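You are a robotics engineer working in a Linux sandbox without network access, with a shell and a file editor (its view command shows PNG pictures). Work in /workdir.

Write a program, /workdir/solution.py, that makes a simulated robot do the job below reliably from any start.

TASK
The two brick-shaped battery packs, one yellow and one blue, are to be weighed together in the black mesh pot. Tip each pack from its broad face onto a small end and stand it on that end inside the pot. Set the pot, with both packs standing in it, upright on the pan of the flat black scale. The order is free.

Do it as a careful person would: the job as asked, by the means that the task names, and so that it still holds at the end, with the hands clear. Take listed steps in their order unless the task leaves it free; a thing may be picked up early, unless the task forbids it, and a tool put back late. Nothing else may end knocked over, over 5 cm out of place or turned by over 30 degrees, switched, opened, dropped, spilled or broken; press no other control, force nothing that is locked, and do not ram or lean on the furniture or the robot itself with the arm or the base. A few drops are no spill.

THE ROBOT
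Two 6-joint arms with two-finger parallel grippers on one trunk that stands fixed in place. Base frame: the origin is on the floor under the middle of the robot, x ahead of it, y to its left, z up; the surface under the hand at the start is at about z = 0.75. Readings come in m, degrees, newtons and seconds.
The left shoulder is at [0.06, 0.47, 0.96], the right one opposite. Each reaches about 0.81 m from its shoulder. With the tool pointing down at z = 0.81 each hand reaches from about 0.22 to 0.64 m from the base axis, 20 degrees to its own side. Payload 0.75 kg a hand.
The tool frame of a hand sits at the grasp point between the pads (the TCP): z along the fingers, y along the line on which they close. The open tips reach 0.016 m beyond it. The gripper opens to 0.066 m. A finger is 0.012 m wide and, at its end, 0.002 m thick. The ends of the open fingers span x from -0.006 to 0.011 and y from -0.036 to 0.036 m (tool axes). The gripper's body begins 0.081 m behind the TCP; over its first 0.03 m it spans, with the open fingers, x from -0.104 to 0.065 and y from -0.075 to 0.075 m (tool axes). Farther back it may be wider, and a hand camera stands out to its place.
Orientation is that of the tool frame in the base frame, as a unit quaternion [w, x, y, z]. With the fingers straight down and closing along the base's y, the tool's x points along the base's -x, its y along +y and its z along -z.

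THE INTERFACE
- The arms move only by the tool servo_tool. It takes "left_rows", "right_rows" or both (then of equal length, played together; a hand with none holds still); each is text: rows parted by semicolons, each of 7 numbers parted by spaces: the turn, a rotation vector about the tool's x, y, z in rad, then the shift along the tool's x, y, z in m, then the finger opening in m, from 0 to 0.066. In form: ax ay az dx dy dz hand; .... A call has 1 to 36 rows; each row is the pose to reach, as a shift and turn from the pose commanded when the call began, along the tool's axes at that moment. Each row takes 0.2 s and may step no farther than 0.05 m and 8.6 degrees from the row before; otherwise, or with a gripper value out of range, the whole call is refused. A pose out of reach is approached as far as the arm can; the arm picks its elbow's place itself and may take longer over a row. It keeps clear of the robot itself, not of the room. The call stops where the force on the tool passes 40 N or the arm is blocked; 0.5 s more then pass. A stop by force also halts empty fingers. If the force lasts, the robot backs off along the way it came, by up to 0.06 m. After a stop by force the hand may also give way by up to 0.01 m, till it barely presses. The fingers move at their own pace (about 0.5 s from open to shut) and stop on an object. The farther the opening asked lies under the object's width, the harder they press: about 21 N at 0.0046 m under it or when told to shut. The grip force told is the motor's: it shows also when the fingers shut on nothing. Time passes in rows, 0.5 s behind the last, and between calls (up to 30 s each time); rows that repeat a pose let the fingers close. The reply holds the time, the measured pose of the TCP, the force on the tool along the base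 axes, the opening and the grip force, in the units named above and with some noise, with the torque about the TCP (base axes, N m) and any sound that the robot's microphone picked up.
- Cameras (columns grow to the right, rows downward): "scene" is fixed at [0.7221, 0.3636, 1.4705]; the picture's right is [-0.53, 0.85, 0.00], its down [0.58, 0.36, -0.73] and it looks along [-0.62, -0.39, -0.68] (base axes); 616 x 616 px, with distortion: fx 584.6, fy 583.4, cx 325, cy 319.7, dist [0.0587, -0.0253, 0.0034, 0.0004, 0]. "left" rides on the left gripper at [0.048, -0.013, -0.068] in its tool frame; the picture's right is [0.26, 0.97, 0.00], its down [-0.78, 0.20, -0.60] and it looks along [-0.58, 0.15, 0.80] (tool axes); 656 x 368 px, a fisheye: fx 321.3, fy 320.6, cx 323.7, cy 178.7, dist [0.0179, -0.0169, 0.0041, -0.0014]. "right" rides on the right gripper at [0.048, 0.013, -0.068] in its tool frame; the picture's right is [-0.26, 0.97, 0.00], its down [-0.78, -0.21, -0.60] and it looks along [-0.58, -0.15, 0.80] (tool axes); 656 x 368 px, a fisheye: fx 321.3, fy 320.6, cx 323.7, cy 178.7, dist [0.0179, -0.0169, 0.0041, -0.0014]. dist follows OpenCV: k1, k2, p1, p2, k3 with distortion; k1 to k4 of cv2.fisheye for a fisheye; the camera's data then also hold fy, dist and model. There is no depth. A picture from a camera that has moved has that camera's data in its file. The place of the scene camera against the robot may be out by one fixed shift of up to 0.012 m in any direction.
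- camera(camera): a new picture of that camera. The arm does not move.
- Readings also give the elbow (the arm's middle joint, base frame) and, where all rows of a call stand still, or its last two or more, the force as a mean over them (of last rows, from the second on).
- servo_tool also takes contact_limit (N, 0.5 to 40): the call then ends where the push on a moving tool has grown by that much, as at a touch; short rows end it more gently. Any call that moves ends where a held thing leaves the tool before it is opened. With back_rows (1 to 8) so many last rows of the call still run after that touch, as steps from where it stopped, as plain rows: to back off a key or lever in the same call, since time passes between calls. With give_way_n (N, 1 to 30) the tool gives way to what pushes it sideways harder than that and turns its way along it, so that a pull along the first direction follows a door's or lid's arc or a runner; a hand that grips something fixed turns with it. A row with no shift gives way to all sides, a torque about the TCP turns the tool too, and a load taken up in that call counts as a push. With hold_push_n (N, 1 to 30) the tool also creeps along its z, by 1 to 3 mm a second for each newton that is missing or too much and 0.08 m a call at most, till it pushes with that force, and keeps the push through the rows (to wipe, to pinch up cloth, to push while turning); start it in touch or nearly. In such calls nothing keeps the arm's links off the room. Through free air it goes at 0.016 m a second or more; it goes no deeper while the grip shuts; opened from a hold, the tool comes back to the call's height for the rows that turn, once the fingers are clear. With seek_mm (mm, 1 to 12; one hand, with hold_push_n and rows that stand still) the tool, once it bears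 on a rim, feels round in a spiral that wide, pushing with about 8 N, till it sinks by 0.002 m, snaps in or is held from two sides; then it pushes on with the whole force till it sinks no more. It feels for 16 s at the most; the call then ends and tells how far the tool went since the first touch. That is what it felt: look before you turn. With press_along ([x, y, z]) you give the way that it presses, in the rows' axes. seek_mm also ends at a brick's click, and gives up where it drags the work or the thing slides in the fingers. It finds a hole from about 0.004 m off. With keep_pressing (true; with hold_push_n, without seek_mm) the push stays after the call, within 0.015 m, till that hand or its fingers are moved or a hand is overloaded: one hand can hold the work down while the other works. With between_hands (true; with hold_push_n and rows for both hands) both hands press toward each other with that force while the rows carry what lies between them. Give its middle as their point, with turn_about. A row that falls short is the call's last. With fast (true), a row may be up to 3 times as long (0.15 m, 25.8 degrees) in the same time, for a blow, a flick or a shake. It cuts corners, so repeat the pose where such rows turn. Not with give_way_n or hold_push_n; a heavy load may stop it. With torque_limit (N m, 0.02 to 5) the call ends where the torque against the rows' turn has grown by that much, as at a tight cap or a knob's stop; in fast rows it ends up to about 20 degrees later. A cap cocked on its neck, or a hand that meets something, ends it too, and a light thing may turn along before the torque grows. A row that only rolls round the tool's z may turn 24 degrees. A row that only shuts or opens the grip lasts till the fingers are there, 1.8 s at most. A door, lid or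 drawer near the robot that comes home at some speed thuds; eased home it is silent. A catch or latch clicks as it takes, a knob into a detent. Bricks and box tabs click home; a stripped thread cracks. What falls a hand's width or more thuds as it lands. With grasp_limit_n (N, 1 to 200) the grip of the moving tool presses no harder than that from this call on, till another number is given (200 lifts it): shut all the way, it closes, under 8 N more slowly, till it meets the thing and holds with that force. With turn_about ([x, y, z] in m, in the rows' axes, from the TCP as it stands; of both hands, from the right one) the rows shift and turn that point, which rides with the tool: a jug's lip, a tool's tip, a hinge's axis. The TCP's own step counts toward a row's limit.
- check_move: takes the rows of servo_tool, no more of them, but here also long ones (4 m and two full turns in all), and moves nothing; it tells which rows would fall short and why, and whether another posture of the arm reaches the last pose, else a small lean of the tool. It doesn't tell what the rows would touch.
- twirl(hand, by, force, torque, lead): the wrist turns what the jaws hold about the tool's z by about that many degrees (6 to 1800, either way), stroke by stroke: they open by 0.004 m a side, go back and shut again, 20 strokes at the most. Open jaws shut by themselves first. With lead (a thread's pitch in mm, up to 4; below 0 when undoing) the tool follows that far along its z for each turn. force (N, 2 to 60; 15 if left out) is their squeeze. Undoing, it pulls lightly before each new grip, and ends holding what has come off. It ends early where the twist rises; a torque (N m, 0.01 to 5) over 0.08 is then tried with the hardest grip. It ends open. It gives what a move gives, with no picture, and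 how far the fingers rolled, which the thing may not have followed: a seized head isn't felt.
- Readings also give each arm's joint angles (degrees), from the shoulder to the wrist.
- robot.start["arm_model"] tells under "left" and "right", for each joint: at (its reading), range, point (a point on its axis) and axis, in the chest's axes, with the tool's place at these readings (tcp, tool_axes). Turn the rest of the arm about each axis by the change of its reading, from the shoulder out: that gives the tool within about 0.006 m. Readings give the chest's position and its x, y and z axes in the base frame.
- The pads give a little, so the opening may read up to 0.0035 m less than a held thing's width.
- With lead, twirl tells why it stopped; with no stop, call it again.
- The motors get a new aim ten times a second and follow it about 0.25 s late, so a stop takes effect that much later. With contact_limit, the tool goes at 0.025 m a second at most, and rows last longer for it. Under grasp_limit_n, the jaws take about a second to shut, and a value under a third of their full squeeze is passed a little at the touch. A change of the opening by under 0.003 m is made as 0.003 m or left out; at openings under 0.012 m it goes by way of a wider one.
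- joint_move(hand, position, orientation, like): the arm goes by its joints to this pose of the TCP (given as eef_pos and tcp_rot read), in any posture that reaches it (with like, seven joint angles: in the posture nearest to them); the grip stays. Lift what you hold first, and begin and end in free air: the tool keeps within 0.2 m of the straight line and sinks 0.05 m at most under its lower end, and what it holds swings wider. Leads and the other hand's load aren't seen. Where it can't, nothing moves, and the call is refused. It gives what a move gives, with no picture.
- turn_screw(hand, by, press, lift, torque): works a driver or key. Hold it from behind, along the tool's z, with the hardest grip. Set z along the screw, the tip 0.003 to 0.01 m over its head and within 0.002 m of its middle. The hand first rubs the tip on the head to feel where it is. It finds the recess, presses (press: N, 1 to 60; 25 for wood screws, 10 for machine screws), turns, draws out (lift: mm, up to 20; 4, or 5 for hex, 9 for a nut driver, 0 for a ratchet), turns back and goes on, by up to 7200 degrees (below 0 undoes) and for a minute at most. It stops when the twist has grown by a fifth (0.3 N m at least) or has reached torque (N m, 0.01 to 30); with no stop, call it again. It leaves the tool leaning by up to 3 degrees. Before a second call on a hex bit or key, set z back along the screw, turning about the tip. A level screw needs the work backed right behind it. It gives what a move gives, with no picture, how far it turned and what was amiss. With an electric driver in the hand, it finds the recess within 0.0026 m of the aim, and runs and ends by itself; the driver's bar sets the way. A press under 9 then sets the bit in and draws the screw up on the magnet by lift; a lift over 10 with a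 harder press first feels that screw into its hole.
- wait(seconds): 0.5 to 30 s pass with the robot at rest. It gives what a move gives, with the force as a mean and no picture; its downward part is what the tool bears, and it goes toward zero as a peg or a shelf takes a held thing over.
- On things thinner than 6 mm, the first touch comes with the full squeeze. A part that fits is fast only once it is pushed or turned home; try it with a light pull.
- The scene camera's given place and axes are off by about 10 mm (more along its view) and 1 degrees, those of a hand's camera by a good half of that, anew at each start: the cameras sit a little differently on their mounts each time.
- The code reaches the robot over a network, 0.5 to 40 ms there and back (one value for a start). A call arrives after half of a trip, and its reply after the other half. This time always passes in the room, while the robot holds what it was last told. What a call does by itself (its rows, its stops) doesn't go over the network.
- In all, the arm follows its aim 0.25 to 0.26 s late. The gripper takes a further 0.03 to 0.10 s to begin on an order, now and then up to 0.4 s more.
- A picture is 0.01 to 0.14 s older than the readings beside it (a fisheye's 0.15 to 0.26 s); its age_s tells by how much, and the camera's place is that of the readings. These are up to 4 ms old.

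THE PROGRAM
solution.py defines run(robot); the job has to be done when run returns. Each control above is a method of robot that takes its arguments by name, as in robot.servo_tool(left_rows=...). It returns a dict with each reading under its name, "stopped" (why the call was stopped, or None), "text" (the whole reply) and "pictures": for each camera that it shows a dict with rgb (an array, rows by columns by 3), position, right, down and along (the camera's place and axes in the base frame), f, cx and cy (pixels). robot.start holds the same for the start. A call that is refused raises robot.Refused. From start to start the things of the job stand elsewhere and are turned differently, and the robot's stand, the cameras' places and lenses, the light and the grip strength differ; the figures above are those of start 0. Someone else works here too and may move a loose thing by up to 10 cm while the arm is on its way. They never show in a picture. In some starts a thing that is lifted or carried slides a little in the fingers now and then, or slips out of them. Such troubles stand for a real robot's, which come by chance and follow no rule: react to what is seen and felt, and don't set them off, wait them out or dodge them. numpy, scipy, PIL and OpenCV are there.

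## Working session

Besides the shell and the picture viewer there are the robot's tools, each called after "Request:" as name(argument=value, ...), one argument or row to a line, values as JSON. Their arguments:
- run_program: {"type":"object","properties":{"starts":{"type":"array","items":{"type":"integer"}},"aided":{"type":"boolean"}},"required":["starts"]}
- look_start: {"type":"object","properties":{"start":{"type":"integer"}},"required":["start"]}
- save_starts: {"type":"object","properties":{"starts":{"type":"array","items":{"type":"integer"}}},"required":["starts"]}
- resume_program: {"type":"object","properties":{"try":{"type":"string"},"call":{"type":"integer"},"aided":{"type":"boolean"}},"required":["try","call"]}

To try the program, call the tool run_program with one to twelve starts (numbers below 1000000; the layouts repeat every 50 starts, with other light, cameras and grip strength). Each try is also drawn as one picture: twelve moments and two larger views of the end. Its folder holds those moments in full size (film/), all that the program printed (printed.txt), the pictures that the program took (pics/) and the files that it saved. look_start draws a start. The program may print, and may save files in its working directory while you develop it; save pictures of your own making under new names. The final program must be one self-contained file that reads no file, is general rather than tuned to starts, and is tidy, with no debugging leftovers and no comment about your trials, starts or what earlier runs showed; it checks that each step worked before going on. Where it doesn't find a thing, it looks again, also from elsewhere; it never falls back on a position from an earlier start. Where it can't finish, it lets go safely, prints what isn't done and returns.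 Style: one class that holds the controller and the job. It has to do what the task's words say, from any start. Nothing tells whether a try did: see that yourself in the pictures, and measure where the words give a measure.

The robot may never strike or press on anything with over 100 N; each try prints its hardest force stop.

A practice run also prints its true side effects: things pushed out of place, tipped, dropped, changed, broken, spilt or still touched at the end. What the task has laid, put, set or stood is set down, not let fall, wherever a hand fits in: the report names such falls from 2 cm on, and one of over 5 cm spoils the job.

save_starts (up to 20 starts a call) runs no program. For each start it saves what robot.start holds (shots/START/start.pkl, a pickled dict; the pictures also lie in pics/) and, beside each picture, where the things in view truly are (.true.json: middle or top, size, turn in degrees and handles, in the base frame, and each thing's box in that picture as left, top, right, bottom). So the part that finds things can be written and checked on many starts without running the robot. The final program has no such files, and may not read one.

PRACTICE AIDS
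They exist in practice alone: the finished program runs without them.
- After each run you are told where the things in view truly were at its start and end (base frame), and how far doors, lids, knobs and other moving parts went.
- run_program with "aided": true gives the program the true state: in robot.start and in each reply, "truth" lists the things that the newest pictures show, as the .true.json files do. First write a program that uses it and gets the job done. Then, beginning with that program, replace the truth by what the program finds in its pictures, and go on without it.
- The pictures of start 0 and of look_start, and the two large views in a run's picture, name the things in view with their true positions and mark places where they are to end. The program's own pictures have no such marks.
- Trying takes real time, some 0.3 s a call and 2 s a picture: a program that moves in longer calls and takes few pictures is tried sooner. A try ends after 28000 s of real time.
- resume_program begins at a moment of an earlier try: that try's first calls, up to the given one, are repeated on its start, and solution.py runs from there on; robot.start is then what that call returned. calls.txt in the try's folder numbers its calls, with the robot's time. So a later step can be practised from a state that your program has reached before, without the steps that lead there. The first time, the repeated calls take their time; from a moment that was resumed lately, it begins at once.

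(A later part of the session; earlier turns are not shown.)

Request:
run_program(
  starts=[3],
  aided=true,
)

```text
start 3: the program ran to its end; ended at 64 s after 37 calls; force stops 0; side effects: none; picture: runs/009_start3/film.png
truly, at the start (base frame, m): yellow battery pack middle [0.479, -0.293, 0.76], turned -115.0 degrees; pen pot top [0.412, 0.107, 0.754], turned 176.0 degrees; blue battery pack middle [0.305, 0.344, 0.76], turned -66.0 degrees; pen pot middle [0.412, 0.107, 0.799], turned 176.0 degrees; parts scale pan top [0.418, -0.12, 0.768], turned -90.0 degrees; parts scale middle [0.4, -0.12, 0.759], turned -90.0 degrees; parts scale tare button middle [0.314, -0.175, 0.769], slid to -0.0 (shut 0.0, open 0.002); orange propeller middle [0.573, -0.023, 0.753], turned 13.0 degrees; orange propeller middle [0.555, 0.025, 0.753], turned -62.0 degrees; usb stick middle [0.643, -0.005, 0.754], turned -75.0 degrees; brushless motor middle [0.581, 0.074, 0.762], turned -170.0 degrees; brushless motor middle [0.548, 0.168, 0.762], turned -70.0 degrees; brushless motor middle [0.562, 0.119, 0.762], turned -25.0 degrees; throttle dial middle [0.732, -0.226, 0.787], turned to 0.0 degrees (shut 0.0, open 180.0); brushless motor middle [0.599, 0.166, 0.762], turned 60.0 degrees; alcohol spray trigger middle [0.804, -0.015, 0.93], turned to -0.0 degrees (shut 0.0, open 20.0)
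truly, at the end (base frame, m): yellow battery pack middle [0.479, -0.293, 0.76], turned -115.0 degrees; blue battery pack middle [0.305, 0.344, 0.76], turned -66.0 degrees; pen pot middle [0.412, 0.107, 0.799], turned 176.0 degrees; vented cover middle [0.419, 0.671, 0.796], turned -90.0 degrees; drone frame middle [0.415, 0.687, 0.78], turned -90.0 degrees; parts scale tare button middle [0.314, -0.175, 0.769], slid to -0.0 (shut 0.0, open 0.002); parts scale middle [0.4, -0.12, 0.759], turned -90.0 degrees; keypad zero key middle [0.623, 0.447, 0.755], slid to -0.0 (shut 0.0, open 0.001); right arrow key middle [0.622, 0.481, 0.755], slid to -0.0 (shut 0.0, open 0.001); keypad point key middle [0.624, 0.42, 0.755], slid to -0.0 (shut 0.0, open 0.001); down arrow key middle [0.621, 0.5, 0.755], slid to -0.0 (shut 0.0, open 0.001); left arrow key middle [0.62, 0.518, 0.755], slid to -0.0 (shut 0.0, open 0.001); right control key middle [0.619, 0.548, 0.755], slid to -0.0 (shut 0.0, open 0.001); keypad enter key middle [0.634, 0.401, 0.756], slid to -0.0 (shut 0.0, open 0.001); keypad one key middle [0.641, 0.457, 0.756], slid to -0.0 (shut 0.0, open 0.001); keypad two key middle [0.641, 0.439, 0.756], slid to -0.0 (shut 0.0, open 0.001)
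truly, parts that move: parts scale tare button slides from 0 (shut) to 2 (open) mm: -0 at the start, -0 to -0 on the way, -0 at the end; throttle dial turns from 0 (shut) to 180 (open) degrees: 0 at the start, 0 to 0 on the way, 0 at the end; alcohol spray trigger turns from 0 (shut) to 20 (open) degrees: -0 at the start, -0 to -0 on the way, -0 at the end; keypad point key slides from 0 (shut) to 1 (open) mm: -0 at the start, -0 to -0 on the way, -0 at the end; keypad zero key slides from 0 (shut) to 1 (open) mm: -0 at the start, -0 to -0 on the way, -0 at the end; keypad enter key slides from 0 (shut) to 1 (open) mm: -0 at the start, -0 to -0 on the way, -0 at the end; right arrow key slides from 0 (shut) to 1 (open) mm: -0 at the start, -0 to -0 on the way, -0 at the end; keypad three key slides from 0 (shut) to 1 (open) mm: -0 at the start, -0 to -0 on the way, -0 at the end
   find scale [0.69]
  #36 t50 found scale [ 394.11 -120.55  765.89] up 2 fit 0.69 err [-5.89 -0.55 -2.11] tilt 0
   votes 0.75 0.35579267 0.6500168668367805
   votes 0.768 0.096623816 0.5454152951030038
   find pot [0.65 0.55]
  #36 t50 found pot [408.7  107.05 753.04] up 2 fit 0.65 err [-3.3   0.05  3.04] tilt 0
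   find blue [0.45 0.57 0.71 0.22 0.14 0.16 0.16 0.1  0.15 0.34 0.31 0.41]
  #36 t50 found blue [301.06 345.13 760.07] up 2 fit 0.71 err [-3.94  1.13  0.07] tilt 0
   find yellow [0.38 0.57 0.65]
  #36 t50 found yellow [ 472.11 -293.1   760.63] up 2 fit 0.65 err [-6.89 -0.1   0.63] tilt 0
calibrated 1256 [(array([ 0.61,  0.29,  0.02, -2.33,  0.89,  3.27]), array([  1.87,   2.46, -14.57])), (array([-0.08, -0.26,  0.57,  0.24,  0.82,  2.61]), array([4.5 , 6.28, 0.91]))]
  #36 t50 found scale [ 393.58 -119.8   766.81] up 2 fit 0.69 err [-6.42  0.2  -1.19] tilt 0
  #36 t50 found pot [409.46 107.71 750.76] up 2 fit 0.66 err [-2.54  0.71  0.76] tilt 0
  #36 t50 found blue [301.11 345.71 759.21] up 2 fit 0.71 err [-3.89  1.71 -0.79] tilt 0
  #36 t50 found yellow [ 471.81 -292.29  761.3 ] up 2 fit 0.66 err [-7.19  0.71  1.3 ] tilt 0
   plan pot ('right', np.float64(2.06), array([ 0.41, -0.12,  0.77]), 300, -25)
Setback: there is no clear way for the right hand
```

```bash
cd /workdir && ls && wc -l src/*.py && cat build.py && cat src/geo.py
```

```text
a1.py
a2.py
ba.py
body.py
build.py
c1.py
c2.py
c3.py
c4.py
c5.py
c6.py
c7.py
camlib.py
devlib.py
fing.py
fing2.py
fit1.py
g1.py
kin.py
lib.py
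m.png
m0.png
m1.png
m_blue.png
m_yellow.png
mont.py
o1.txt
o2.txt
p1.py
p2.py
p3.py
p4.py
pics
runs
shots
solution.py
src
start0
summ.py
t1.py
tbase.py
  140 src/cal.py
   95 src/cam.py
   32 src/dev.py
  177 src/find.py
  190 src/geo.py
  505 src/job.py
 1139 total
import sys
s=''.join(open(f'/workdir/src/{f}.py').read() for f in 'geo cam cal find job'.split())
if 'final' in sys.argv:s=''.join(l for l in s.splitlines(True) if not l.rstrip().endswith('# dev'))
else:s+=open('/workdir/src/dev.py').read().replace("    print('.'*3000)\n","")
open('/workdir/solution.py','w').write(s);compile(s,'s','exec')
import itertools
from copy import copy
from types import SimpleNamespace

import cv2
import numpy as np
from scipy.optimize import least_squares
from scipy.spatial.transform import Rotation

HANDS = ("left", "right")
PACKS = ("blue", "yellow")
JOINTS = [0, 1, 3, 4, 5, 6]
DEG = np.pi / 180
FRICTION = np.radians([0.04, 0.6, 0.28, 0.2, 0.22, 0.08])
UP = np.array([0.0, 0.0, 1.0])
OPEN = 0.066
TABLE = 0.75
SCALE = np.array([0.22, 0.17, 0.018])
POT_RADIUS, POT_HEIGHT = 0.04, 0.098
PACK = np.array([0.07, 0.026, 0.02])
SLEEVE = np.array([0.055, 0.0255, 0.0195])
# How a pack is turned when its length, its width or its thickness is upright.
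RESTS = [np.eye(4)[order] for order in ([1, 2, 0, 3], [2, 0, 1, 3], [0, 1, 2, 3])]
TIP = 0.016
PADS = np.array([0.004, 0.0, TIP])
# A finger's cross section: distance from the tip, least and greatest x, inner and outer face.
FINGER = np.array([[0, -1, 9, 0, 1], [50, -19, 18, 4.5, 25], [64, -26, 28, 6, 27], [92, -26, 28, 7, 27]]) / 1000


def turn(vector):
    """Rotation matrix of a rotation vector."""
    return cv2.Rodrigues(np.asarray(vector, float))[0]


def turn_vector(matrix):
    return Rotation.from_matrix(matrix).as_rotvec()


def frame(position=(0, 0, 0), rotation=np.eye(3)):
    pose = np.eye(4)
    pose[:3, :3], pose[:3, 3] = rotation, position
    return pose


def inverse(pose):
    return frame(-pose[:3, :3].T @ pose[:3, 3], pose[:3, :3].T)


def carry(pose, points):
    """Points given in a frame, expressed in that frame's parent."""
    return np.asarray(points, float) @ pose[:3, :3].T + pose[:3, 3]


def wrap(angle):
    return (angle + np.pi) % (2 * np.pi) - np.pi


def tool_pose(position, heading, pitch=0.0, roll=0.0):
    """The hand camera looks toward the heading; a positive pitch swings the fingertips that way."""
    rotation = Rotation.from_euler("ZYX", [heading, -pitch, roll]).as_matrix()
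    return frame(position, rotation @ np.diag([-1.0, 1.0, -1.0]))


def heading_of(direction):
    return np.arctan2(direction[1], direction[0])


def level(heading):
    return np.array([np.cos(heading), np.sin(heading), 0.0])


def apart(a, b):
    """The level distance between two poses."""
    return np.linalg.norm(a[:2, 3] - b[:2, 3])


def raised(pose, height):
    return frame(UP * height) @ pose


# ---------------------------------------------------------------- the arm's geometry

def forward(arm, angles):
    """TCP pose, Jacobian and joint places for the given joint angles."""
    rotation, shift = np.eye(3), np.zeros(3)
    places, axes = np.empty((6, 3)), np.empty((6, 3))
    for i in range(6):
        places[i], axes[i] = rotation @ arm.points[i] + shift, rotation @ arm.axes[i]
        rotation = rotation @ turn(arm.axes[i] * (angles[i] - arm.home[i]))
        shift = places[i] - rotation @ arm.points[i]
    pose = frame(shift, rotation) @ arm.tool
    return pose, np.vstack([np.cross(axes, pose[:3, 3] - places).T, axes.T]), places


def pose_error(goal, pose):
    return np.r_[goal[:3, 3] - pose[:3, 3], turn_vector(goal[:3, :3] @ pose[:3, :3].T)]


def swing(axis, a, b):
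    """The angle about an axis that takes one direction to another."""
    return np.arctan2(np.linalg.det([axis, a, b]), a @ b - (a @ axis) * (b @ axis))


def reach(arm, goal):
    """Joint angles that put the TCP at a pose, with the elbow up and the wrist well bent; None if there are none."""
    axes, (_, shoulder, elbow, _, wrist, _) = arm.axes, arm.points
    target = carry(goal @ inverse(arm.tool), wrist) - shoulder
    upper, fore = elbow - shoulder, wrist - elbow
    cosine = (target @ target - upper @ upper - fore @ fore) / 2 / np.sqrt((upper @ upper) * (fore @ fore))
    if not -0.85 < cosine < 0.9:
        return None
    change = np.zeros(6)
    change[0] = swing(axes[0], upper + fore, target)
    change[2] = np.arccos(cosine) - swing(axes[2], upper, fore)
    waist, bend = turn(axes[0] * change[0]), turn(axes[2] * change[2])
    change[1] = swing(axes[1], upper + bend @ fore, target @ waist)
    rest = (waist @ turn(axes[1] * change[1]) @ bend).T @ goal[:3, :3] @ arm.tool[:3, :3].T
    change[4] = np.arccos(np.clip(axes[3] @ rest @ axes[5], -1, 1)) - swing(axes[4], axes[3], axes[5])
    nod = turn(axes[4] * change[4])
    change[3] = swing(axes[3], nod @ axes[5], rest @ axes[5])
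    change[5] = swing(axes[5], axes[4], (turn(axes[3] * change[3]) @ nod).T @ rest @ axes[4])
    angles = wrap(arm.home + change)
    read = angles - arm.offsets
    inside = (read > arm.limits[:, 0] + 3 * DEG).all() and (read < arm.limits[:, 1] - 3 * DEG).all()
    return angles if inside and angles[4] > 16 * DEG else None


def strain(angles):
    """How awkward a posture is: stretched, folded, or with the wrist near straight or near its stops."""
    if angles is None:
        return np.inf
    _, _, elbow, forearm, wrist, roll = np.abs(angles) / DEG
    excess = np.array([(65 - elbow) / 25, (elbow - 125) / 15, (forearm - 120) / 30,
                       (45 - wrist) / 15, (wrist - 105) / 10, (roll - 140) / 15])
    return (np.maximum(excess, 0) ** 2).sum()


def straight(arm, start, goal):
    """Joint angles along the straight line from a posture to a pose, or None."""
    pose = forward(arm, start)[0]
    error = pose_error(goal, pose)
    shares = np.linspace(0, 1, 2 + int(np.linalg.norm(error[:3]) / 0.01))[1:]
    path = [start] + [reach(arm, frame(pose[:3, 3] + error[:3] * share, turn(error[3:] * share) @ pose[:3, :3]))
                      for share in shares]
    if any(angles is None for angles in path) or np.abs(np.diff(path, axis=0)).max() > 40 * DEG:
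        return None


def sweep(arm, start, end):
    """Joint angles that take the TCP straight from one posture to another while the wrist turns evenly."""
    a, b = forward(arm, start)[0][:3, 3], forward(arm, end)[0][:3, 3]
    shares = np.linspace(0, 1, 2 + int(max(np.linalg.norm(b - a) / 0.015, np.abs(end - start).max() / 0.1)))
    path = start + np.outer(shares, end - start)
    for angles, share in zip(path, shares):
        for _ in range(3):
            pose, jacobian, _ = forward(arm, angles)
            angles[:3] += np.linalg.solve(jacobian[:3, :3], a + (b - a) * share - pose[:3, 3]).clip(-0.3, 0.3)
    return path


def paced(arm, path, step, rows=2):
    """Cut a path into rows that start and end gently and are no longer than the step."""
    poses = [forward(arm, angles)[0] for angles in path]
    moves = np.array([pose_error(b, a) for a, b in zip(poses, poses[1:])])
    effort = np.max([np.linalg.norm(moves[:, :3], axis=1) / step, np.linalg.norm(moves[:, 3:], axis=1) / (6 * DEG),
                     np.abs(np.diff(path, axis=0)).max(1) / (8 * DEG)], axis=0)
    effort = np.r_[0, np.cumsum(effort + 1e-9)]
    ramp = np.arange(1.0, max(rows, int(effort[-1]) + 3) + 1)
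    speed = np.minimum(np.minimum(ramp, ramp[::-1]), 3)
    return np.transpose([np.interp(np.cumsum(speed) / speed.sum() * effort[-1], effort, joint) for joint in path.T])


def camera_pose(picture):
    axes = np.transpose([picture["right"], picture["down"], picture["along"]])
    return frame(picture["position"], Rotation.from_matrix(axes).as_matrix())


def read_arm(start, hand):
    model = start["arm_model"][hand]
    chest = frame(start["chest position"], Rotation.from_matrix(np.transpose(start["chest axes"])).as_matrix())
    axes = np.array(model["axis"])[JOINTS] @ chest[:3, :3].T
    tool = frame(model["tcp"], Rotation.from_matrix(np.transpose(model["tool_axes"])).as_matrix())
    home = np.radians(model["at"])[JOINTS]
    seat = inverse(chest @ tool) @ camera_pose(start["pictures"][hand])
    return SimpleNamespace(
        home=home, limits=np.radians(model["range"])[JOINTS], tool=chest @ tool,
        points=carry(chest, np.array(model["point"])[JOINTS]), axes=axes / np.linalg.norm(axes, axis=1)[:, None],
        aim=home.copy(), angles=home.copy(), scaled=np.zeros(12), offsets=np.zeros(6), seat=seat, mount=seat, opening=OPEN, width=OPEN,
        load=None)
```

```bash
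cd /workdir && cat src/job.py
```

```text
# ---------------------------------------------------------------- grasps and room

def grip_pose(point, heading, pitch):
    """The tool pose that has the middle of the fingertips at a point."""
    return tool_pose(point, heading, pitch) @ frame(-PADS)


def grasps(name, pose, tipping):
    """Ways to hold a thing: the pot by its rim, a standing pack by its top, a lying one across its length."""
    middle, found = pose[:3, 3], []
    if name == "pot":
        for heading, side, pitch in itertools.product(np.arange(0, 360, 30) * DEG, (-1, 1), (-25, -10, 10, 25)):
            point = middle + level(heading + side * np.pi / 2) * 0.0388 + UP * (POT_HEIGHT - 0.022)
            found.append((point, heading, pitch, 0.03, 0.0))
    elif upright_axis(pose) == 0:
        for side in (-1, 1):
            found.append((middle + UP * (PACK[0] / 2 - 0.01), heading_of(side * pose[:3, 1]), -14, 0.046, PACK[2]))
    else:
        axis = upright_axis(pose)
        for side, pitch in itertools.product((-1, 1), (-30, -22) if tipping else (-15, 0)):
            point = middle + side * pose[:3, 0] * (0.015 if tipping else 0) + UP * (0.0065 - PACK[axis] / 2)
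            found.append((point, heading_of(side * pose[:3, 0]), pitch, 0.052, PACK[3 - axis]))
    return [SimpleNamespace(pose=grip_pose(point, heading, pitch * DEG), pitch=pitch * DEG, opening=opening, width=width)
            for point, heading, pitch, opening, width in found]


def setting_pose(held, position, heading, pitch):
    """The tool pose, near that heading and pitch, which has the held thing standing squarely at a position."""
    pose = tool_pose((0, 0, 0), heading, pitch)
    thing = pose @ held
    axis = thing[:3, upright_axis(thing)]
    pose = frame(rotation=turn(np.cross(axis * np.sign(axis[2]), UP))) @ pose
    return frame(position - (pose @ held)[:3, 3]) @ pose


def body_points(name):
    """Points on a thing's surface, in its own frame."""
    if name == "pot":
        return np.concatenate([ring(POT_RADIUS, height, 4) for height in (0.0, POT_HEIGHT)]).reshape(-1, 3)
    if name == "scale":
        return np.array(list(itertools.product((-0.5, 0.5), (-0.5, 0.5), (-1, 0)))) * SCALE
    return np.array(list(itertools.product((-0.5, 0, 0.5), (-0.5, 0.5), (-0.5, 0.5)))) * PACK


def gripper_points():
    """Points on the gripper's body: the finger rails, and the camera housings on either side of them."""
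    return np.concatenate([list(itertools.product(*spans)) for spans in (
        ((-0.028, 0.028), np.linspace(-0.076, 0.076, 7), (-0.081, -0.115)),
        ((0.045, 0.066), np.linspace(-0.04, 0.04, 4), (-0.078, -0.115)),
        ((-0.055, -0.08, -0.11), (-0.025, 0, 0.025), (-0.094, -0.12)))])


def cells(points):
    """Rows and columns of the room's height map under the points."""
    return tuple(np.clip(np.int32((points[..., :2] - [0, -0.8]) / CELL), 0, [int(0.8 / CELL) - 1, int(1.6 / CELL) - 1]).T[::-1])


def stamp(heights, points, height):
    """Set the height map to a height over the convex patch under the points."""
    patch = np.zeros(heights.shape, np.uint8)
    cv2.fillConvexPoly(patch, cv2.convexHull(np.transpose(cells(points)[::-1]).copy()), 1)
    heights[patch > 0] = height


def clearance(arm, angles, heights, points):
    """By how much the arm, and how much the given points of the tool frame, stay above the height map."""
    pose, _, places = forward(arm, angles)
    body, points = carry(pose, GRIPPER), carry(pose, points)
    links = np.concatenate([np.linspace(places[4], end, 5) for end in (places[2], carry(pose, (0, 0, -0.14)))])
    own = np.linalg.norm(np.r_[body, links[:1]][:, :2] - arm.points[0, :2], axis=1).min() - 0.14
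    return (min((body[:, 2] - heights[cells(body)]).min() - 0.01, (links[:, 2] - heights[cells(links)]).min() - 0.06, own),
            (points[:, 2] - heights[cells(points)]).min())


CELL = 0.004
GRIPPER = gripper_points()
# Poses from which the left hand looks over the work top (x, y, z, heading, pitch); the right one mirrors them.
SURVEY = [(0.30, 0.20, 1.00, 0, -20), (0.28, 0.36, 1.00, 0, -20), (0.30, 0.40, 0.93, -50, 0),
          (0.45, 0.38, 0.97, -110, -10), (0.44, 0.22, 0.97, -150, -15), (0.42, 0.20, 0.95, -90, 10),
          (0.40, 0.20, 0.93, -100, 35), (0.32, 0.17, 0.94, -40, -15), (0.34, 0.17, 0.95, 30, 0),
          (0.44, 0.18, 0.97, 100, -15), (0.36, 0.20, 0.94, 30, 30), (0.28, 0.44, 0.99, 0, -10)]
GOOD_FIT = 0.48


def survey_pose(hand, x, y, z, heading, pitch):
    side = 1 if hand == "left" else -1
    return tool_pose((x, side * y, z), side * heading * DEG, pitch * DEG)


class Setback(Exception):
    """A step didn't go as planned, so the robot has to look again and plan anew."""


class Job:
    """Sets the pot on the scale's pan and stands both battery packs in it."""

    def __init__(self, robot):
        self.robot = robot
        self.arms = {hand: read_arm(robot.start, hand) for hand in HANDS}
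        self.things = {}
        self.clutter = np.zeros((int(1.6 / CELL), int(0.8 / CELL)), np.float32)
        self.hand = None

    # ------------------------------------------------------------ moving

    def read(self, reply):
        """Take over the joint readings, sharpened by the finer reading of the TCP."""
        for hand, arm in self.arms.items():
            angles = np.radians(reply[hand + "_joint angles"])[JOINTS]
            pose, jacobian, _ = forward(arm, angles)
            miss = reply[hand + "_eef_pos"] - pose[:3, 3]
            arm.angles = angles + jacobian[:3].T @ np.linalg.solve(jacobian[:3] @ jacobian[:3].T + 0.03 * np.eye(3), miss)
            arm.width = reply[hand + "_gripper_width"]

    def posture(self, hand):
        return self.arms[hand].angles + self.arms[hand].offsets

    def where(self, hand):
        return forward(self.arms[hand], self.posture(hand))[0]

    def command(self, aims):
        """Play rows of joint aims, given for one hand or both."""
        for first in range(0, max(map(len, aims.values())), 36):
            rows = {}
            for hand, path in aims.items():
                arm = self.arms[hand]
                origin = inverse(forward(arm, arm.aim)[0])
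                moves = [origin @ forward(arm, angles)[0] for angles in path[first:first + 36]]
                rows[hand + "_rows"] = ";".join(
                    " ".join(f"{value:.6f}" for value in (*turn_vector(move[:3, :3]), *move[:3, 3], arm.opening))
                    for move in moves)
            reply = self.robot.servo_tool(**rows)
            self.read(reply)
            cut = reply["stopped"] or ("the arm fell short" if "short by" in reply["text"] else None)
            for hand, path in aims.items():
                self.arms[hand].aim = self.arms[hand].angles.copy() if cut else path[first:first + 36][-1]
            if cut:
                print('   text', reply["text"][-600:])  # dev
                raise Setback(cut)

    def follow(self, paths, rest=False):
        """Follow rows of true joint angles; each joint is led by about as much as its friction holds it back."""
        aims = {}
        for hand, path in paths.items():
            arm = self.arms[hand]
            path = np.asarray(path) - arm.offsets
            lead, aims[hand] = arm.aim - arm.angles, []
            low, high = np.minimum(lead, -FRICTION), np.maximum(lead, FRICTION)
            for angles, step in zip(path, np.diff(path, axis=0, prepend=[arm.angles])):
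                lead = np.clip(lead + 8 * step, low, high)
                aims[hand].append(angles + lead)
            aims[hand] += aims[hand][-1:] + [path[-1]] * (5 if rest else 0)
        self.command(aims)

    def line(self, hand, pose, step=0.012, rest=False):
        arm = self.arms[hand]
        path = straight(arm, self.posture(hand), pose)
        if path is None:
            raise Setback("a pose is out of reach")
        self.follow({hand: paced(arm, path, step)}, rest)

    def home_in(self, hand, pose, tolerance=0.001):
        """Go straight to a pose and trim away what the joints' friction leaves over."""
        errors = []  # dev
        for _ in range(5):
            self.line(hand, pose, 0.007)
            errors.append(pose_error(pose, self.where(hand))[:3] * 1000)  # dev
            if np.abs(pose_error(pose, self.where(hand))[:3]).max() < tolerance:
                break
        print('   home', *errors)  # dev

    def grip(self, hand, opening):
        """Set the fingers' opening while the arm holds still."""
        arm = self.arms[hand]
        arm.opening = opening
        self.command({hand: [arm.aim + (arm.angles - arm.aim) * 0.6] * 4})

    def heights(self, without=None, margin=0.016):
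        """A map of how high the room reaches, with the things widened by a margin."""
        heights = TABLE + 0.03 * self.clutter
        for name, thing in sorted(self.things.items(), key=lambda item: item[1].pose[2, 3] + (item[0] == "pot")):
            if name != without:
                points = carry(thing.pose, body_points(name))
                stamp(heights, points, points[:, 2].max())
        heights[:, :int(0.175 / CELL)] = TABLE + 0.09
        heights[:, int(0.69 / CELL):] = TABLE + 0.25
        return cv2.dilate(heights, cv2.getStructuringElement(cv2.MORPH_ELLIPSE, (2 * round(margin / CELL) + 1,) * 2))

    def travel(self, hand, pose, rest=False):
        """Go to a pose by the lowest way (up, across and down) that clears everything."""
        arm, start, here = self.arms[hand], self.posture(hand), self.where(hand)
        points = finger_sections(max(arm.opening, arm.width))[:, ::3].reshape(-1, 3)
        if arm.load:
            points = np.r_[points, carry(arm.load.held, body_points(arm.load.name))]
        heights, end = self.heights(arm.load and arm.load.name), reach(arm, pose)
        for height in min(here[2, 3], pose[2, 3]) + np.arange(0, 0.3, 0.015) if end is not None else ():
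            up = straight(arm, start, raised(here, max(height - here[2, 3], 0)))
            down = straight(arm, end, raised(pose, max(height - pose[2, 3], 0)))
            if up is None or down is None:
                break
            across = sweep(arm, up[-1], down[-1])
            if all(min(np.subtract(clearance(arm, angles, heights, points), (0, 0.012))) > 0 for angles in across):
                legs = [up] * int(height > here[2, 3]) + [across] + [down[::-1]] * int(height > pose[2, 3])
                return self.follow({hand: np.concatenate([paced(arm, leg, 0.025) for leg in legs])}, rest)
        raise Setback("there is no clear way for the " + hand + " hand")

    def use(self, hand):
        """Hand the middle of the work top over to one arm; the other waits at its own side."""
        if self.hand not in (None, hand):
            self.travel(self.hand, survey_pose(self.hand, *SURVEY[-1]), rest=True)
        self.hand = hand

    # ------------------------------------------------------------ seeing

    def look(self, hand):
        view = make_view(hand, self.arms[hand], self.robot.camera(camera=hand)["pictures"][hand])
        LOG.view(view)  # dev
        return view

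    def survey(self):
        """Look over the work top with both hands, calibrate the arms by those pictures and find the things."""
        views = []
        for stop in SURVEY:
            paths = {hand: sweep(arm, self.posture(hand), reach(arm, survey_pose(hand, *stop)))
                     for hand, arm in self.arms.items()}
            rows = max(len(paced(self.arms[hand], path, 0.03)) for hand, path in paths.items())
            self.follow({hand: paced(self.arms[hand], path, 0.03, rows) for hand, path in paths.items()}, rest=True)
            views += [self.look(hand) for hand in HANDS]
        fingertips = {hand: find_fingertips([view for view in views if view.hand == hand]) for hand in HANDS}
        pairs = match_views(views)
        matches = calibrate(self.arms, views, pairs, fingertips, [], (20, 8, 3, 1.5, 1))
        for view in views:
            view.clear = clear_mask(view)
        for name in ("scale", "pot", *PACKS):
            self.find(name, views)
        known = {"scale": SCALE[2], "pot": 0.0, "blue": PACK[2] / 2, "yellow": PACK[2] / 2}
        landmarks = [landmark(thing, TABLE + known[name]) for name, thing in self.things.items()
                     if thing.fit > 0.6 and abs(thing.pose[2, 3] - TABLE - known[name]) < 0.009]
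        calibrate(self.arms, views, pairs, fingertips, landmarks, (1, 0.7))
        print('calibrated', matches, [(a.offsets / DEG, a.scaled[6:9] * 8) for a in self.arms.values()])  # dev
        for name, thing in self.things.items():
            self.things[name] = refit(name, thing.views, thing.pose, [0.008, 0.008, 0.008, 0.05])
            LOG.thing(name, self.things[name])  # dev
        self.map_clutter(views)

    def map_clutter(self, views):
        """Mark where something other than the things of the job lies on the work top."""
        plan = floor_plan(TABLE + 0.005, CELL / 2)
        busy = cv2.GaussianBlur(np.abs(level_edges(views, plan, 0.4)), (0, 0), 1.5) > 0.2
        self.clutter[:] = 1
        self.clutter[cells(plan.reshape(-1, 3))] = 0
        self.clutter[cells(plan[busy])] = 1
        for name, thing in self.things.items():
            points = carry(thing.pose, body_points(name))
            stamp(self.clutter, (points[:, None] + ring(0.016, 0.0, 3).reshape(-1, 3)).reshape(-1, 3), 0)

    def floors(self, view, pixel):
        """The heights that a pack seen at a pixel may rest at: the work top's, the scale's or the pot's floor."""
        floors = [TABLE]
        if "scale" in self.things:
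            spot = carry(inverse(self.things["scale"].pose), drop_to(view, pixel, TABLE + SCALE[2] + 0.02))
            outside = (np.abs(spot) - SCALE / 2)[:2].max()
            floors = [TABLE] * int(outside > -0.03) + [TABLE + SCALE[2] + 0.002] * int(outside < 0.03)
        return floors

    def find(self, name, views):
        """Seek a thing anywhere in the pictures, and note it if it is there."""
        if name == "scale":
            found = find_scale(views)
        elif name == "pot":
            found = find_pot(views, (TABLE, TABLE + SCALE[2]))
        else:
            found = find_pack(views, name, self.floors)
        best = max(found, key=lambda thing: thing.fit, default=None)
        print('   find', name, np.array([thing.fit for thing in found]))  # dev
        best and LOG.thing(name, best)  # dev
        if best is not None and best.fit > GOOD_FIT:
            self.things[name] = best
        return best is not None and best.fit > GOOD_FIT

    def viewpoint(self, hand, spot, distance, slant, taken=()):
        """An easy pose from which the hand's camera sees a spot at that slant, from another side than those taken."""
        arm, heights, best = self.arms[hand], self.heights(), (np.inf, None)
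        points = finger_sections(OPEN)[:, ::3].reshape(-1, 3)
        for heading, more in itertools.product(np.arange(0, 360, 20) * DEG, (0, 12, 24)):
            pose = sighting_pose(arm, spot, distance, heading, (slant + more - 26) * DEG, 26 * DEG)
            angles = reach(arm, pose)
            if angles is not None and min(clearance(arm, angles, heights, points)) > 0.015:
                alike = sum(max(view.tool[:2, 0] @ pose[:2, 0], 0) for view in taken)
                cost = strain(angles) + 0.3 * np.abs(angles - self.posture(hand)).sum() + 3 * alike + more / 15
                best = min(best, (cost, pose), key=lambda entry: entry[0])
        if best[1] is None:
            raise Setback("there is no place to look from")
        return best[1]

    def look_from(self, hand, pose):
        self.use(hand)
        self.travel(hand, pose, rest=True)
        return self.look(hand)

    def confirm(self, name, view):
        """Sharpen a thing's pose by a near picture; tell whether it still is where it was."""
        thing = self.things[name]
        seen = refit(name, [view], thing.pose, [0.008, 0.008, 0.003, 0.25][:3 if name == "pot" else 4])
        LOG.thing(name, seen, 'confirm')  # dev
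        if seen.fit > GOOD_FIT:
            self.things[name] = seen
        return seen.fit > GOOD_FIT

    def inspect(self, name, hand):
        """Look at a thing from near by, and seek it if it isn't where it was."""
        spot = self.things[name].pose[:3, 3] + UP * (0.07 if name == "pot" else 0)
        views = []
        for distance, slant in ((0.2, 30), (0.3, 20), (0.3, 35), (0.34, 10)):
            views.append(self.look_from(hand, self.viewpoint(hand, spot, distance, slant, views)))
            if self.confirm(name, views[-1]) or self.find(name, views):
                return
        raise Setback("the " + name + " is not to be seen")

    # ------------------------------------------------------------ planning

    def pan(self):
        return self.things["scale"].pose @ frame((0.018, 0, 0))

    def nearest_hand(self, pose):
        return min(HANDS, key=lambda hand: np.linalg.norm(pose[:2, 3] - self.arms[hand].points[0, :2]))

    def cost(self, hand, pose, heights, opening, rise):
        """How awkward it is to come down to a pose from that far above it."""
        arm = self.arms[hand]
        low, high = reach(arm, pose), reach(arm, raised(pose, rise))
        if low is None or high is None or np.abs(low - high).max() > 50 * DEG:
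            return np.inf
        body, fingers = clearance(arm, low, heights, finger_sections(opening)[:, ::3].reshape(-1, 3))
        return np.inf if body < 0 else strain(low) + strain(high) + 6 * (fingers < 0) + max(0.03 - body, 0) * 30

    def free_spots(self, name, hand, room):
        """Free places on the work top, handy for that hand and not far from the thing, the best first."""
        free = cv2.distanceTransform(np.uint8(self.heights(name, 0) < TABLE + 0.005), cv2.DIST_L2, 5) * CELL
        spots = floor_plan(TABLE, 0.02).reshape(-1, 3).astype(float)
        space = free[cells(spots)]
        span = np.linalg.norm(spots[:, :2] - self.arms[hand].points[0, :2], axis=1)
        costs = ((np.maximum(span - 0.45, 0) / 0.07) ** 2 + (np.maximum(0.32 - span, 0) / 0.04) ** 2
                 + (np.maximum(room + 0.035 - space, 0) / 0.02) ** 2
                 + 4 * np.linalg.norm(spots[:, :2] - self.things[name].pose[:2, 3], axis=1))
        return [(spots[i], costs[i]) for i in np.argsort(costs) if space[i] > room][:12]

    def plan(self, name, goals, tipping=False):
        """The hand, grasp and goal (position, heading, cost) that take a thing there with the least awkwardness."""
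        pose, heights, best = self.things[name].pose, self.heights(name), None
        for hand in HANDS:
            options = [(self.cost(hand, grasp.pose, heights, grasp.opening, 0.06), grasp)
                       for grasp in grasps(name, pose, tipping)]
            for first, grasp in sorted(options, key=lambda option: option[0])[:16]:
                held, pitch = inverse(grasp.pose) @ pose, grasp.pitch + tipping * np.pi / 2
                for goal in goals if np.isfinite(first) else ():
                    if best is not None and first + goal.cost > best.cost:
                        continue
                    end = setting_pose(held, goal.position, goal.heading, pitch)
                    cost = first + goal.cost + self.cost(hand, end, goal.heights, grasp.opening, goal.rise)
                    if np.isfinite(cost):
                        turned = reach(self.arms[hand], end) - reach(self.arms[hand], grasp.pose)
                        cost += 0.15 * np.abs(turned).sum() + goal.sequel(end @ held)
                    if cost < (np.inf if best is None else best.cost):
                        best = SimpleNamespace(cost=cost, name=name, hand=hand, grasp=grasp, goal=goal, held=held,
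                                               pitch=pitch, tipping=tipping)
        print('   plan', name, best and (best.hand, round(best.cost, 2), best.goal.position, round(best.goal.heading / DEG), round(best.pitch / DEG)))  # dev
        return best

    def goals_on_table(self, name, height, hand):
        """Free places to set a thing down at, so that this hand can take it next."""
        heights = self.heights(name)

        def sequel(pose):
            tipping = name in PACKS and upright_axis(pose) != 0
            return min(self.cost(hand, grasp.pose, heights, grasp.opening, 0.06)
                       for grasp in grasps(name, pose, tipping)[::1 if name in PACKS else 5])

        return [SimpleNamespace(position=spot + UP * height, heading=heading, cost=cost, rise=0.05, heights=heights,
                                sequel=sequel, in_pot=False)
                for spot, cost in self.free_spots(name, hand, 0.055 if name == "pot" else 0.035)
                for heading in np.arange(0, 360, 20) * DEG]

    def goals_on_pan(self):
        heights = self.heights("pot")
        return [SimpleNamespace(position=self.pan()[:3, 3], heading=heading, cost=0, rise=0.04, heights=heights,
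                                sequel=lambda pose: 0, in_pot=False) for heading in np.arange(0, 360, 20) * DEG]

    def goals_in_pot(self, name):
        """Places beside the pot's middle, opposite the other pack if that is in, with the fingers leaning inward."""
        pot, heights = self.things["pot"].pose, self.heights("pot")
        others = [self.things[other].pose for other in PACKS if other != name and self.is_in_pot(other)]
        arm = self.arms[self.nearest_hand(pot)]
        outward = heading_of(pot[:3, 3] - arm.points[0])
        headings = [heading_of(other[:3, 3] - pot[:3, 3]) for other in others] or outward + np.radians([-90, 90])
        return [SimpleNamespace(position=pot[:3, 3] - level(heading) * 0.0175 + UP * (0.004 + PACK[0] / 2),
                                heading=heading, cost=0, rise=0.108, heights=np.minimum(heights, pot[2, 3]),
                                sequel=lambda pose: 0, in_pot=True) for heading in headings]

    def is_in_pot(self, name):
        return apart(self.things[name].pose, self.things["pot"].pose) < POT_RADIUS

    # ------------------------------------------------------------ handling

    def pick(self, plan):
        """Look at the thing once more from over the grasp, take it and check the grip."""
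        name, hand, arm = plan.name, plan.hand, self.arms[plan.hand]
        before = self.things[name].pose
        standing = name in PACKS and upright_axis(before) == 0
        spot, distance, slant = ((before[:3, 3] + UP * POT_HEIGHT, 0.16, 22) if name == "pot" else
                                 (before[:3, 3], 0.17, 42) if standing else (before[:3, 3], 0.145, 28))
        heading = heading_of(-plan.grasp.pose[:3, 0])
        view = self.look_from(hand, sighting_pose(arm, spot, distance, heading, plan.grasp.pitch, slant * DEG))
        if not self.confirm(name, view):
            self.find(name, [view])
            raise Setback("the " + name + " isn't where it was")
        pose = self.things[name].pose
        grasp = min(grasps(name, pose, plan.tipping),
                    key=lambda grasp: np.linalg.norm(pose_error(grasp.pose, plan.grasp.pose) * [5, 5, 5, 1, 1, 1]))
        arm.opening = grasp.opening
        self.line(hand, raised(grasp.pose, 0.03), 0.02)
        self.home_in(hand, grasp.pose)
        self.grip(hand, 0.0)
        print('   gripped', arm.width)  # dev
        plan.held = inverse(self.where(hand)) @ pose
        if name in PACKS:
            plan.held[1, 3] = 0.0
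        if abs(arm.width - grasp.width) > 0.0045:
            raise Setback("the fingers missed the " + name)
        arm.load = plan

    def put(self, plan):
        """Carry the held thing over its goal, see how it hangs in the fingers and set it down."""
        name, hand, goal, arm = plan.name, plan.hand, plan.goal, self.arms[plan.hand]
        hover = goal.rise + 0.004 if goal.in_pot else 0.02
        self.travel(hand, raised(setting_pose(plan.held, goal.position, goal.heading, plan.pitch), hover), rest=True)
        view = self.look(hand)
        spread = [0.006, 0.002, 0.008, 0.12, 0.15, 0.05] if name == "pot" else [0.008, 0.001, 0.008, 0.03, 0.2, 0.03]
        held, fit = refit_held(name, view, plan.held, spread)
        LOG.thing(name, SimpleNamespace(pose=view.tool @ held, fit=fit, views=[view]), 'held')  # dev
        if goal.in_pot:
            self.confirm("pot", view)
            goal = min(self.goals_in_pot(name), key=lambda other: abs(wrap(other.heading - goal.heading)))
        pose = setting_pose(plan.held, goal.position, goal.heading, plan.pitch)
        for height in (0.1, 0.075, 0.035, 0.004) if goal.in_pot else (0.004,):
            self.home_in(hand, raised(pose, height), 0.0012)
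        self.line(hand, raised(pose, -0.003), 0.003)
        print('   set', pose_error(pose, self.where(hand))[:3] * 1000, arm.width)  # dev
        self.look(hand)  # dev
        self.things[name] = SimpleNamespace(pose=pose @ plan.held, fit=0, views=[])
        self.grip(hand, arm.width + 0.006 if goal.in_pot else plan.grasp.opening)
        arm.load = None
        self.withdraw(hand)

    def withdraw(self, hand):
        """Draw the fingers back along themselves, and open them when they are clear."""
        self.line(hand, self.where(hand) @ frame((0, 0, -0.055)), 0.008)
        self.arms[hand].opening = OPEN

    def carry_out(self, plan):
        self.pick(plan)
        self.put(plan)
        self.inspect(plan.name, plan.hand if plan.goal.in_pot or plan.name == "pot" else self.nearest_hand(self.pan()))

    # ------------------------------------------------------------ the job

    def next_plan(self):
        """The next thing to move, or None when the job is done."""
        server = self.nearest_hand(self.pan())
        if apart(self.things["pot"].pose, self.pan()) > 0.025:
            plan = self.plan("pot", self.goals_on_pan())
            if plan is None or plan.cost > 8:
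                plan = self.plan("pot", self.goals_on_table("pot", 0.0, server))
            return plan
        for name in PACKS:
            if self.is_in_pot(name):
                continue
            if upright_axis(self.things[name].pose) == 0:
                return self.plan(name, self.goals_in_pot(name))
            return self.plan(name, self.goals_on_table(name, PACK[0] / 2, server), tipping=True)

    def run(self):
        self.survey()
        for _ in range(8):
            plan = self.next_plan()
            if plan is None:
                break
            try:
                self.carry_out(plan)
            except Setback as setback:
                print("Setback:", setback)
                break
        self.use(None)


def sighting_pose(arm, spot, distance, heading, pitch, slant):
    """The tool pose that has a spot at that distance from the camera, slanting that far from the fingers' line."""
    sight = np.array([-np.sin(slant), 0, np.cos(slant)]) * distance + arm.mount[:3, 3] * [1, 0, 1]
    return tool_pose(spot, heading, pitch) @ frame(-sight)


def run(robot):
    Job(robot).run()
```

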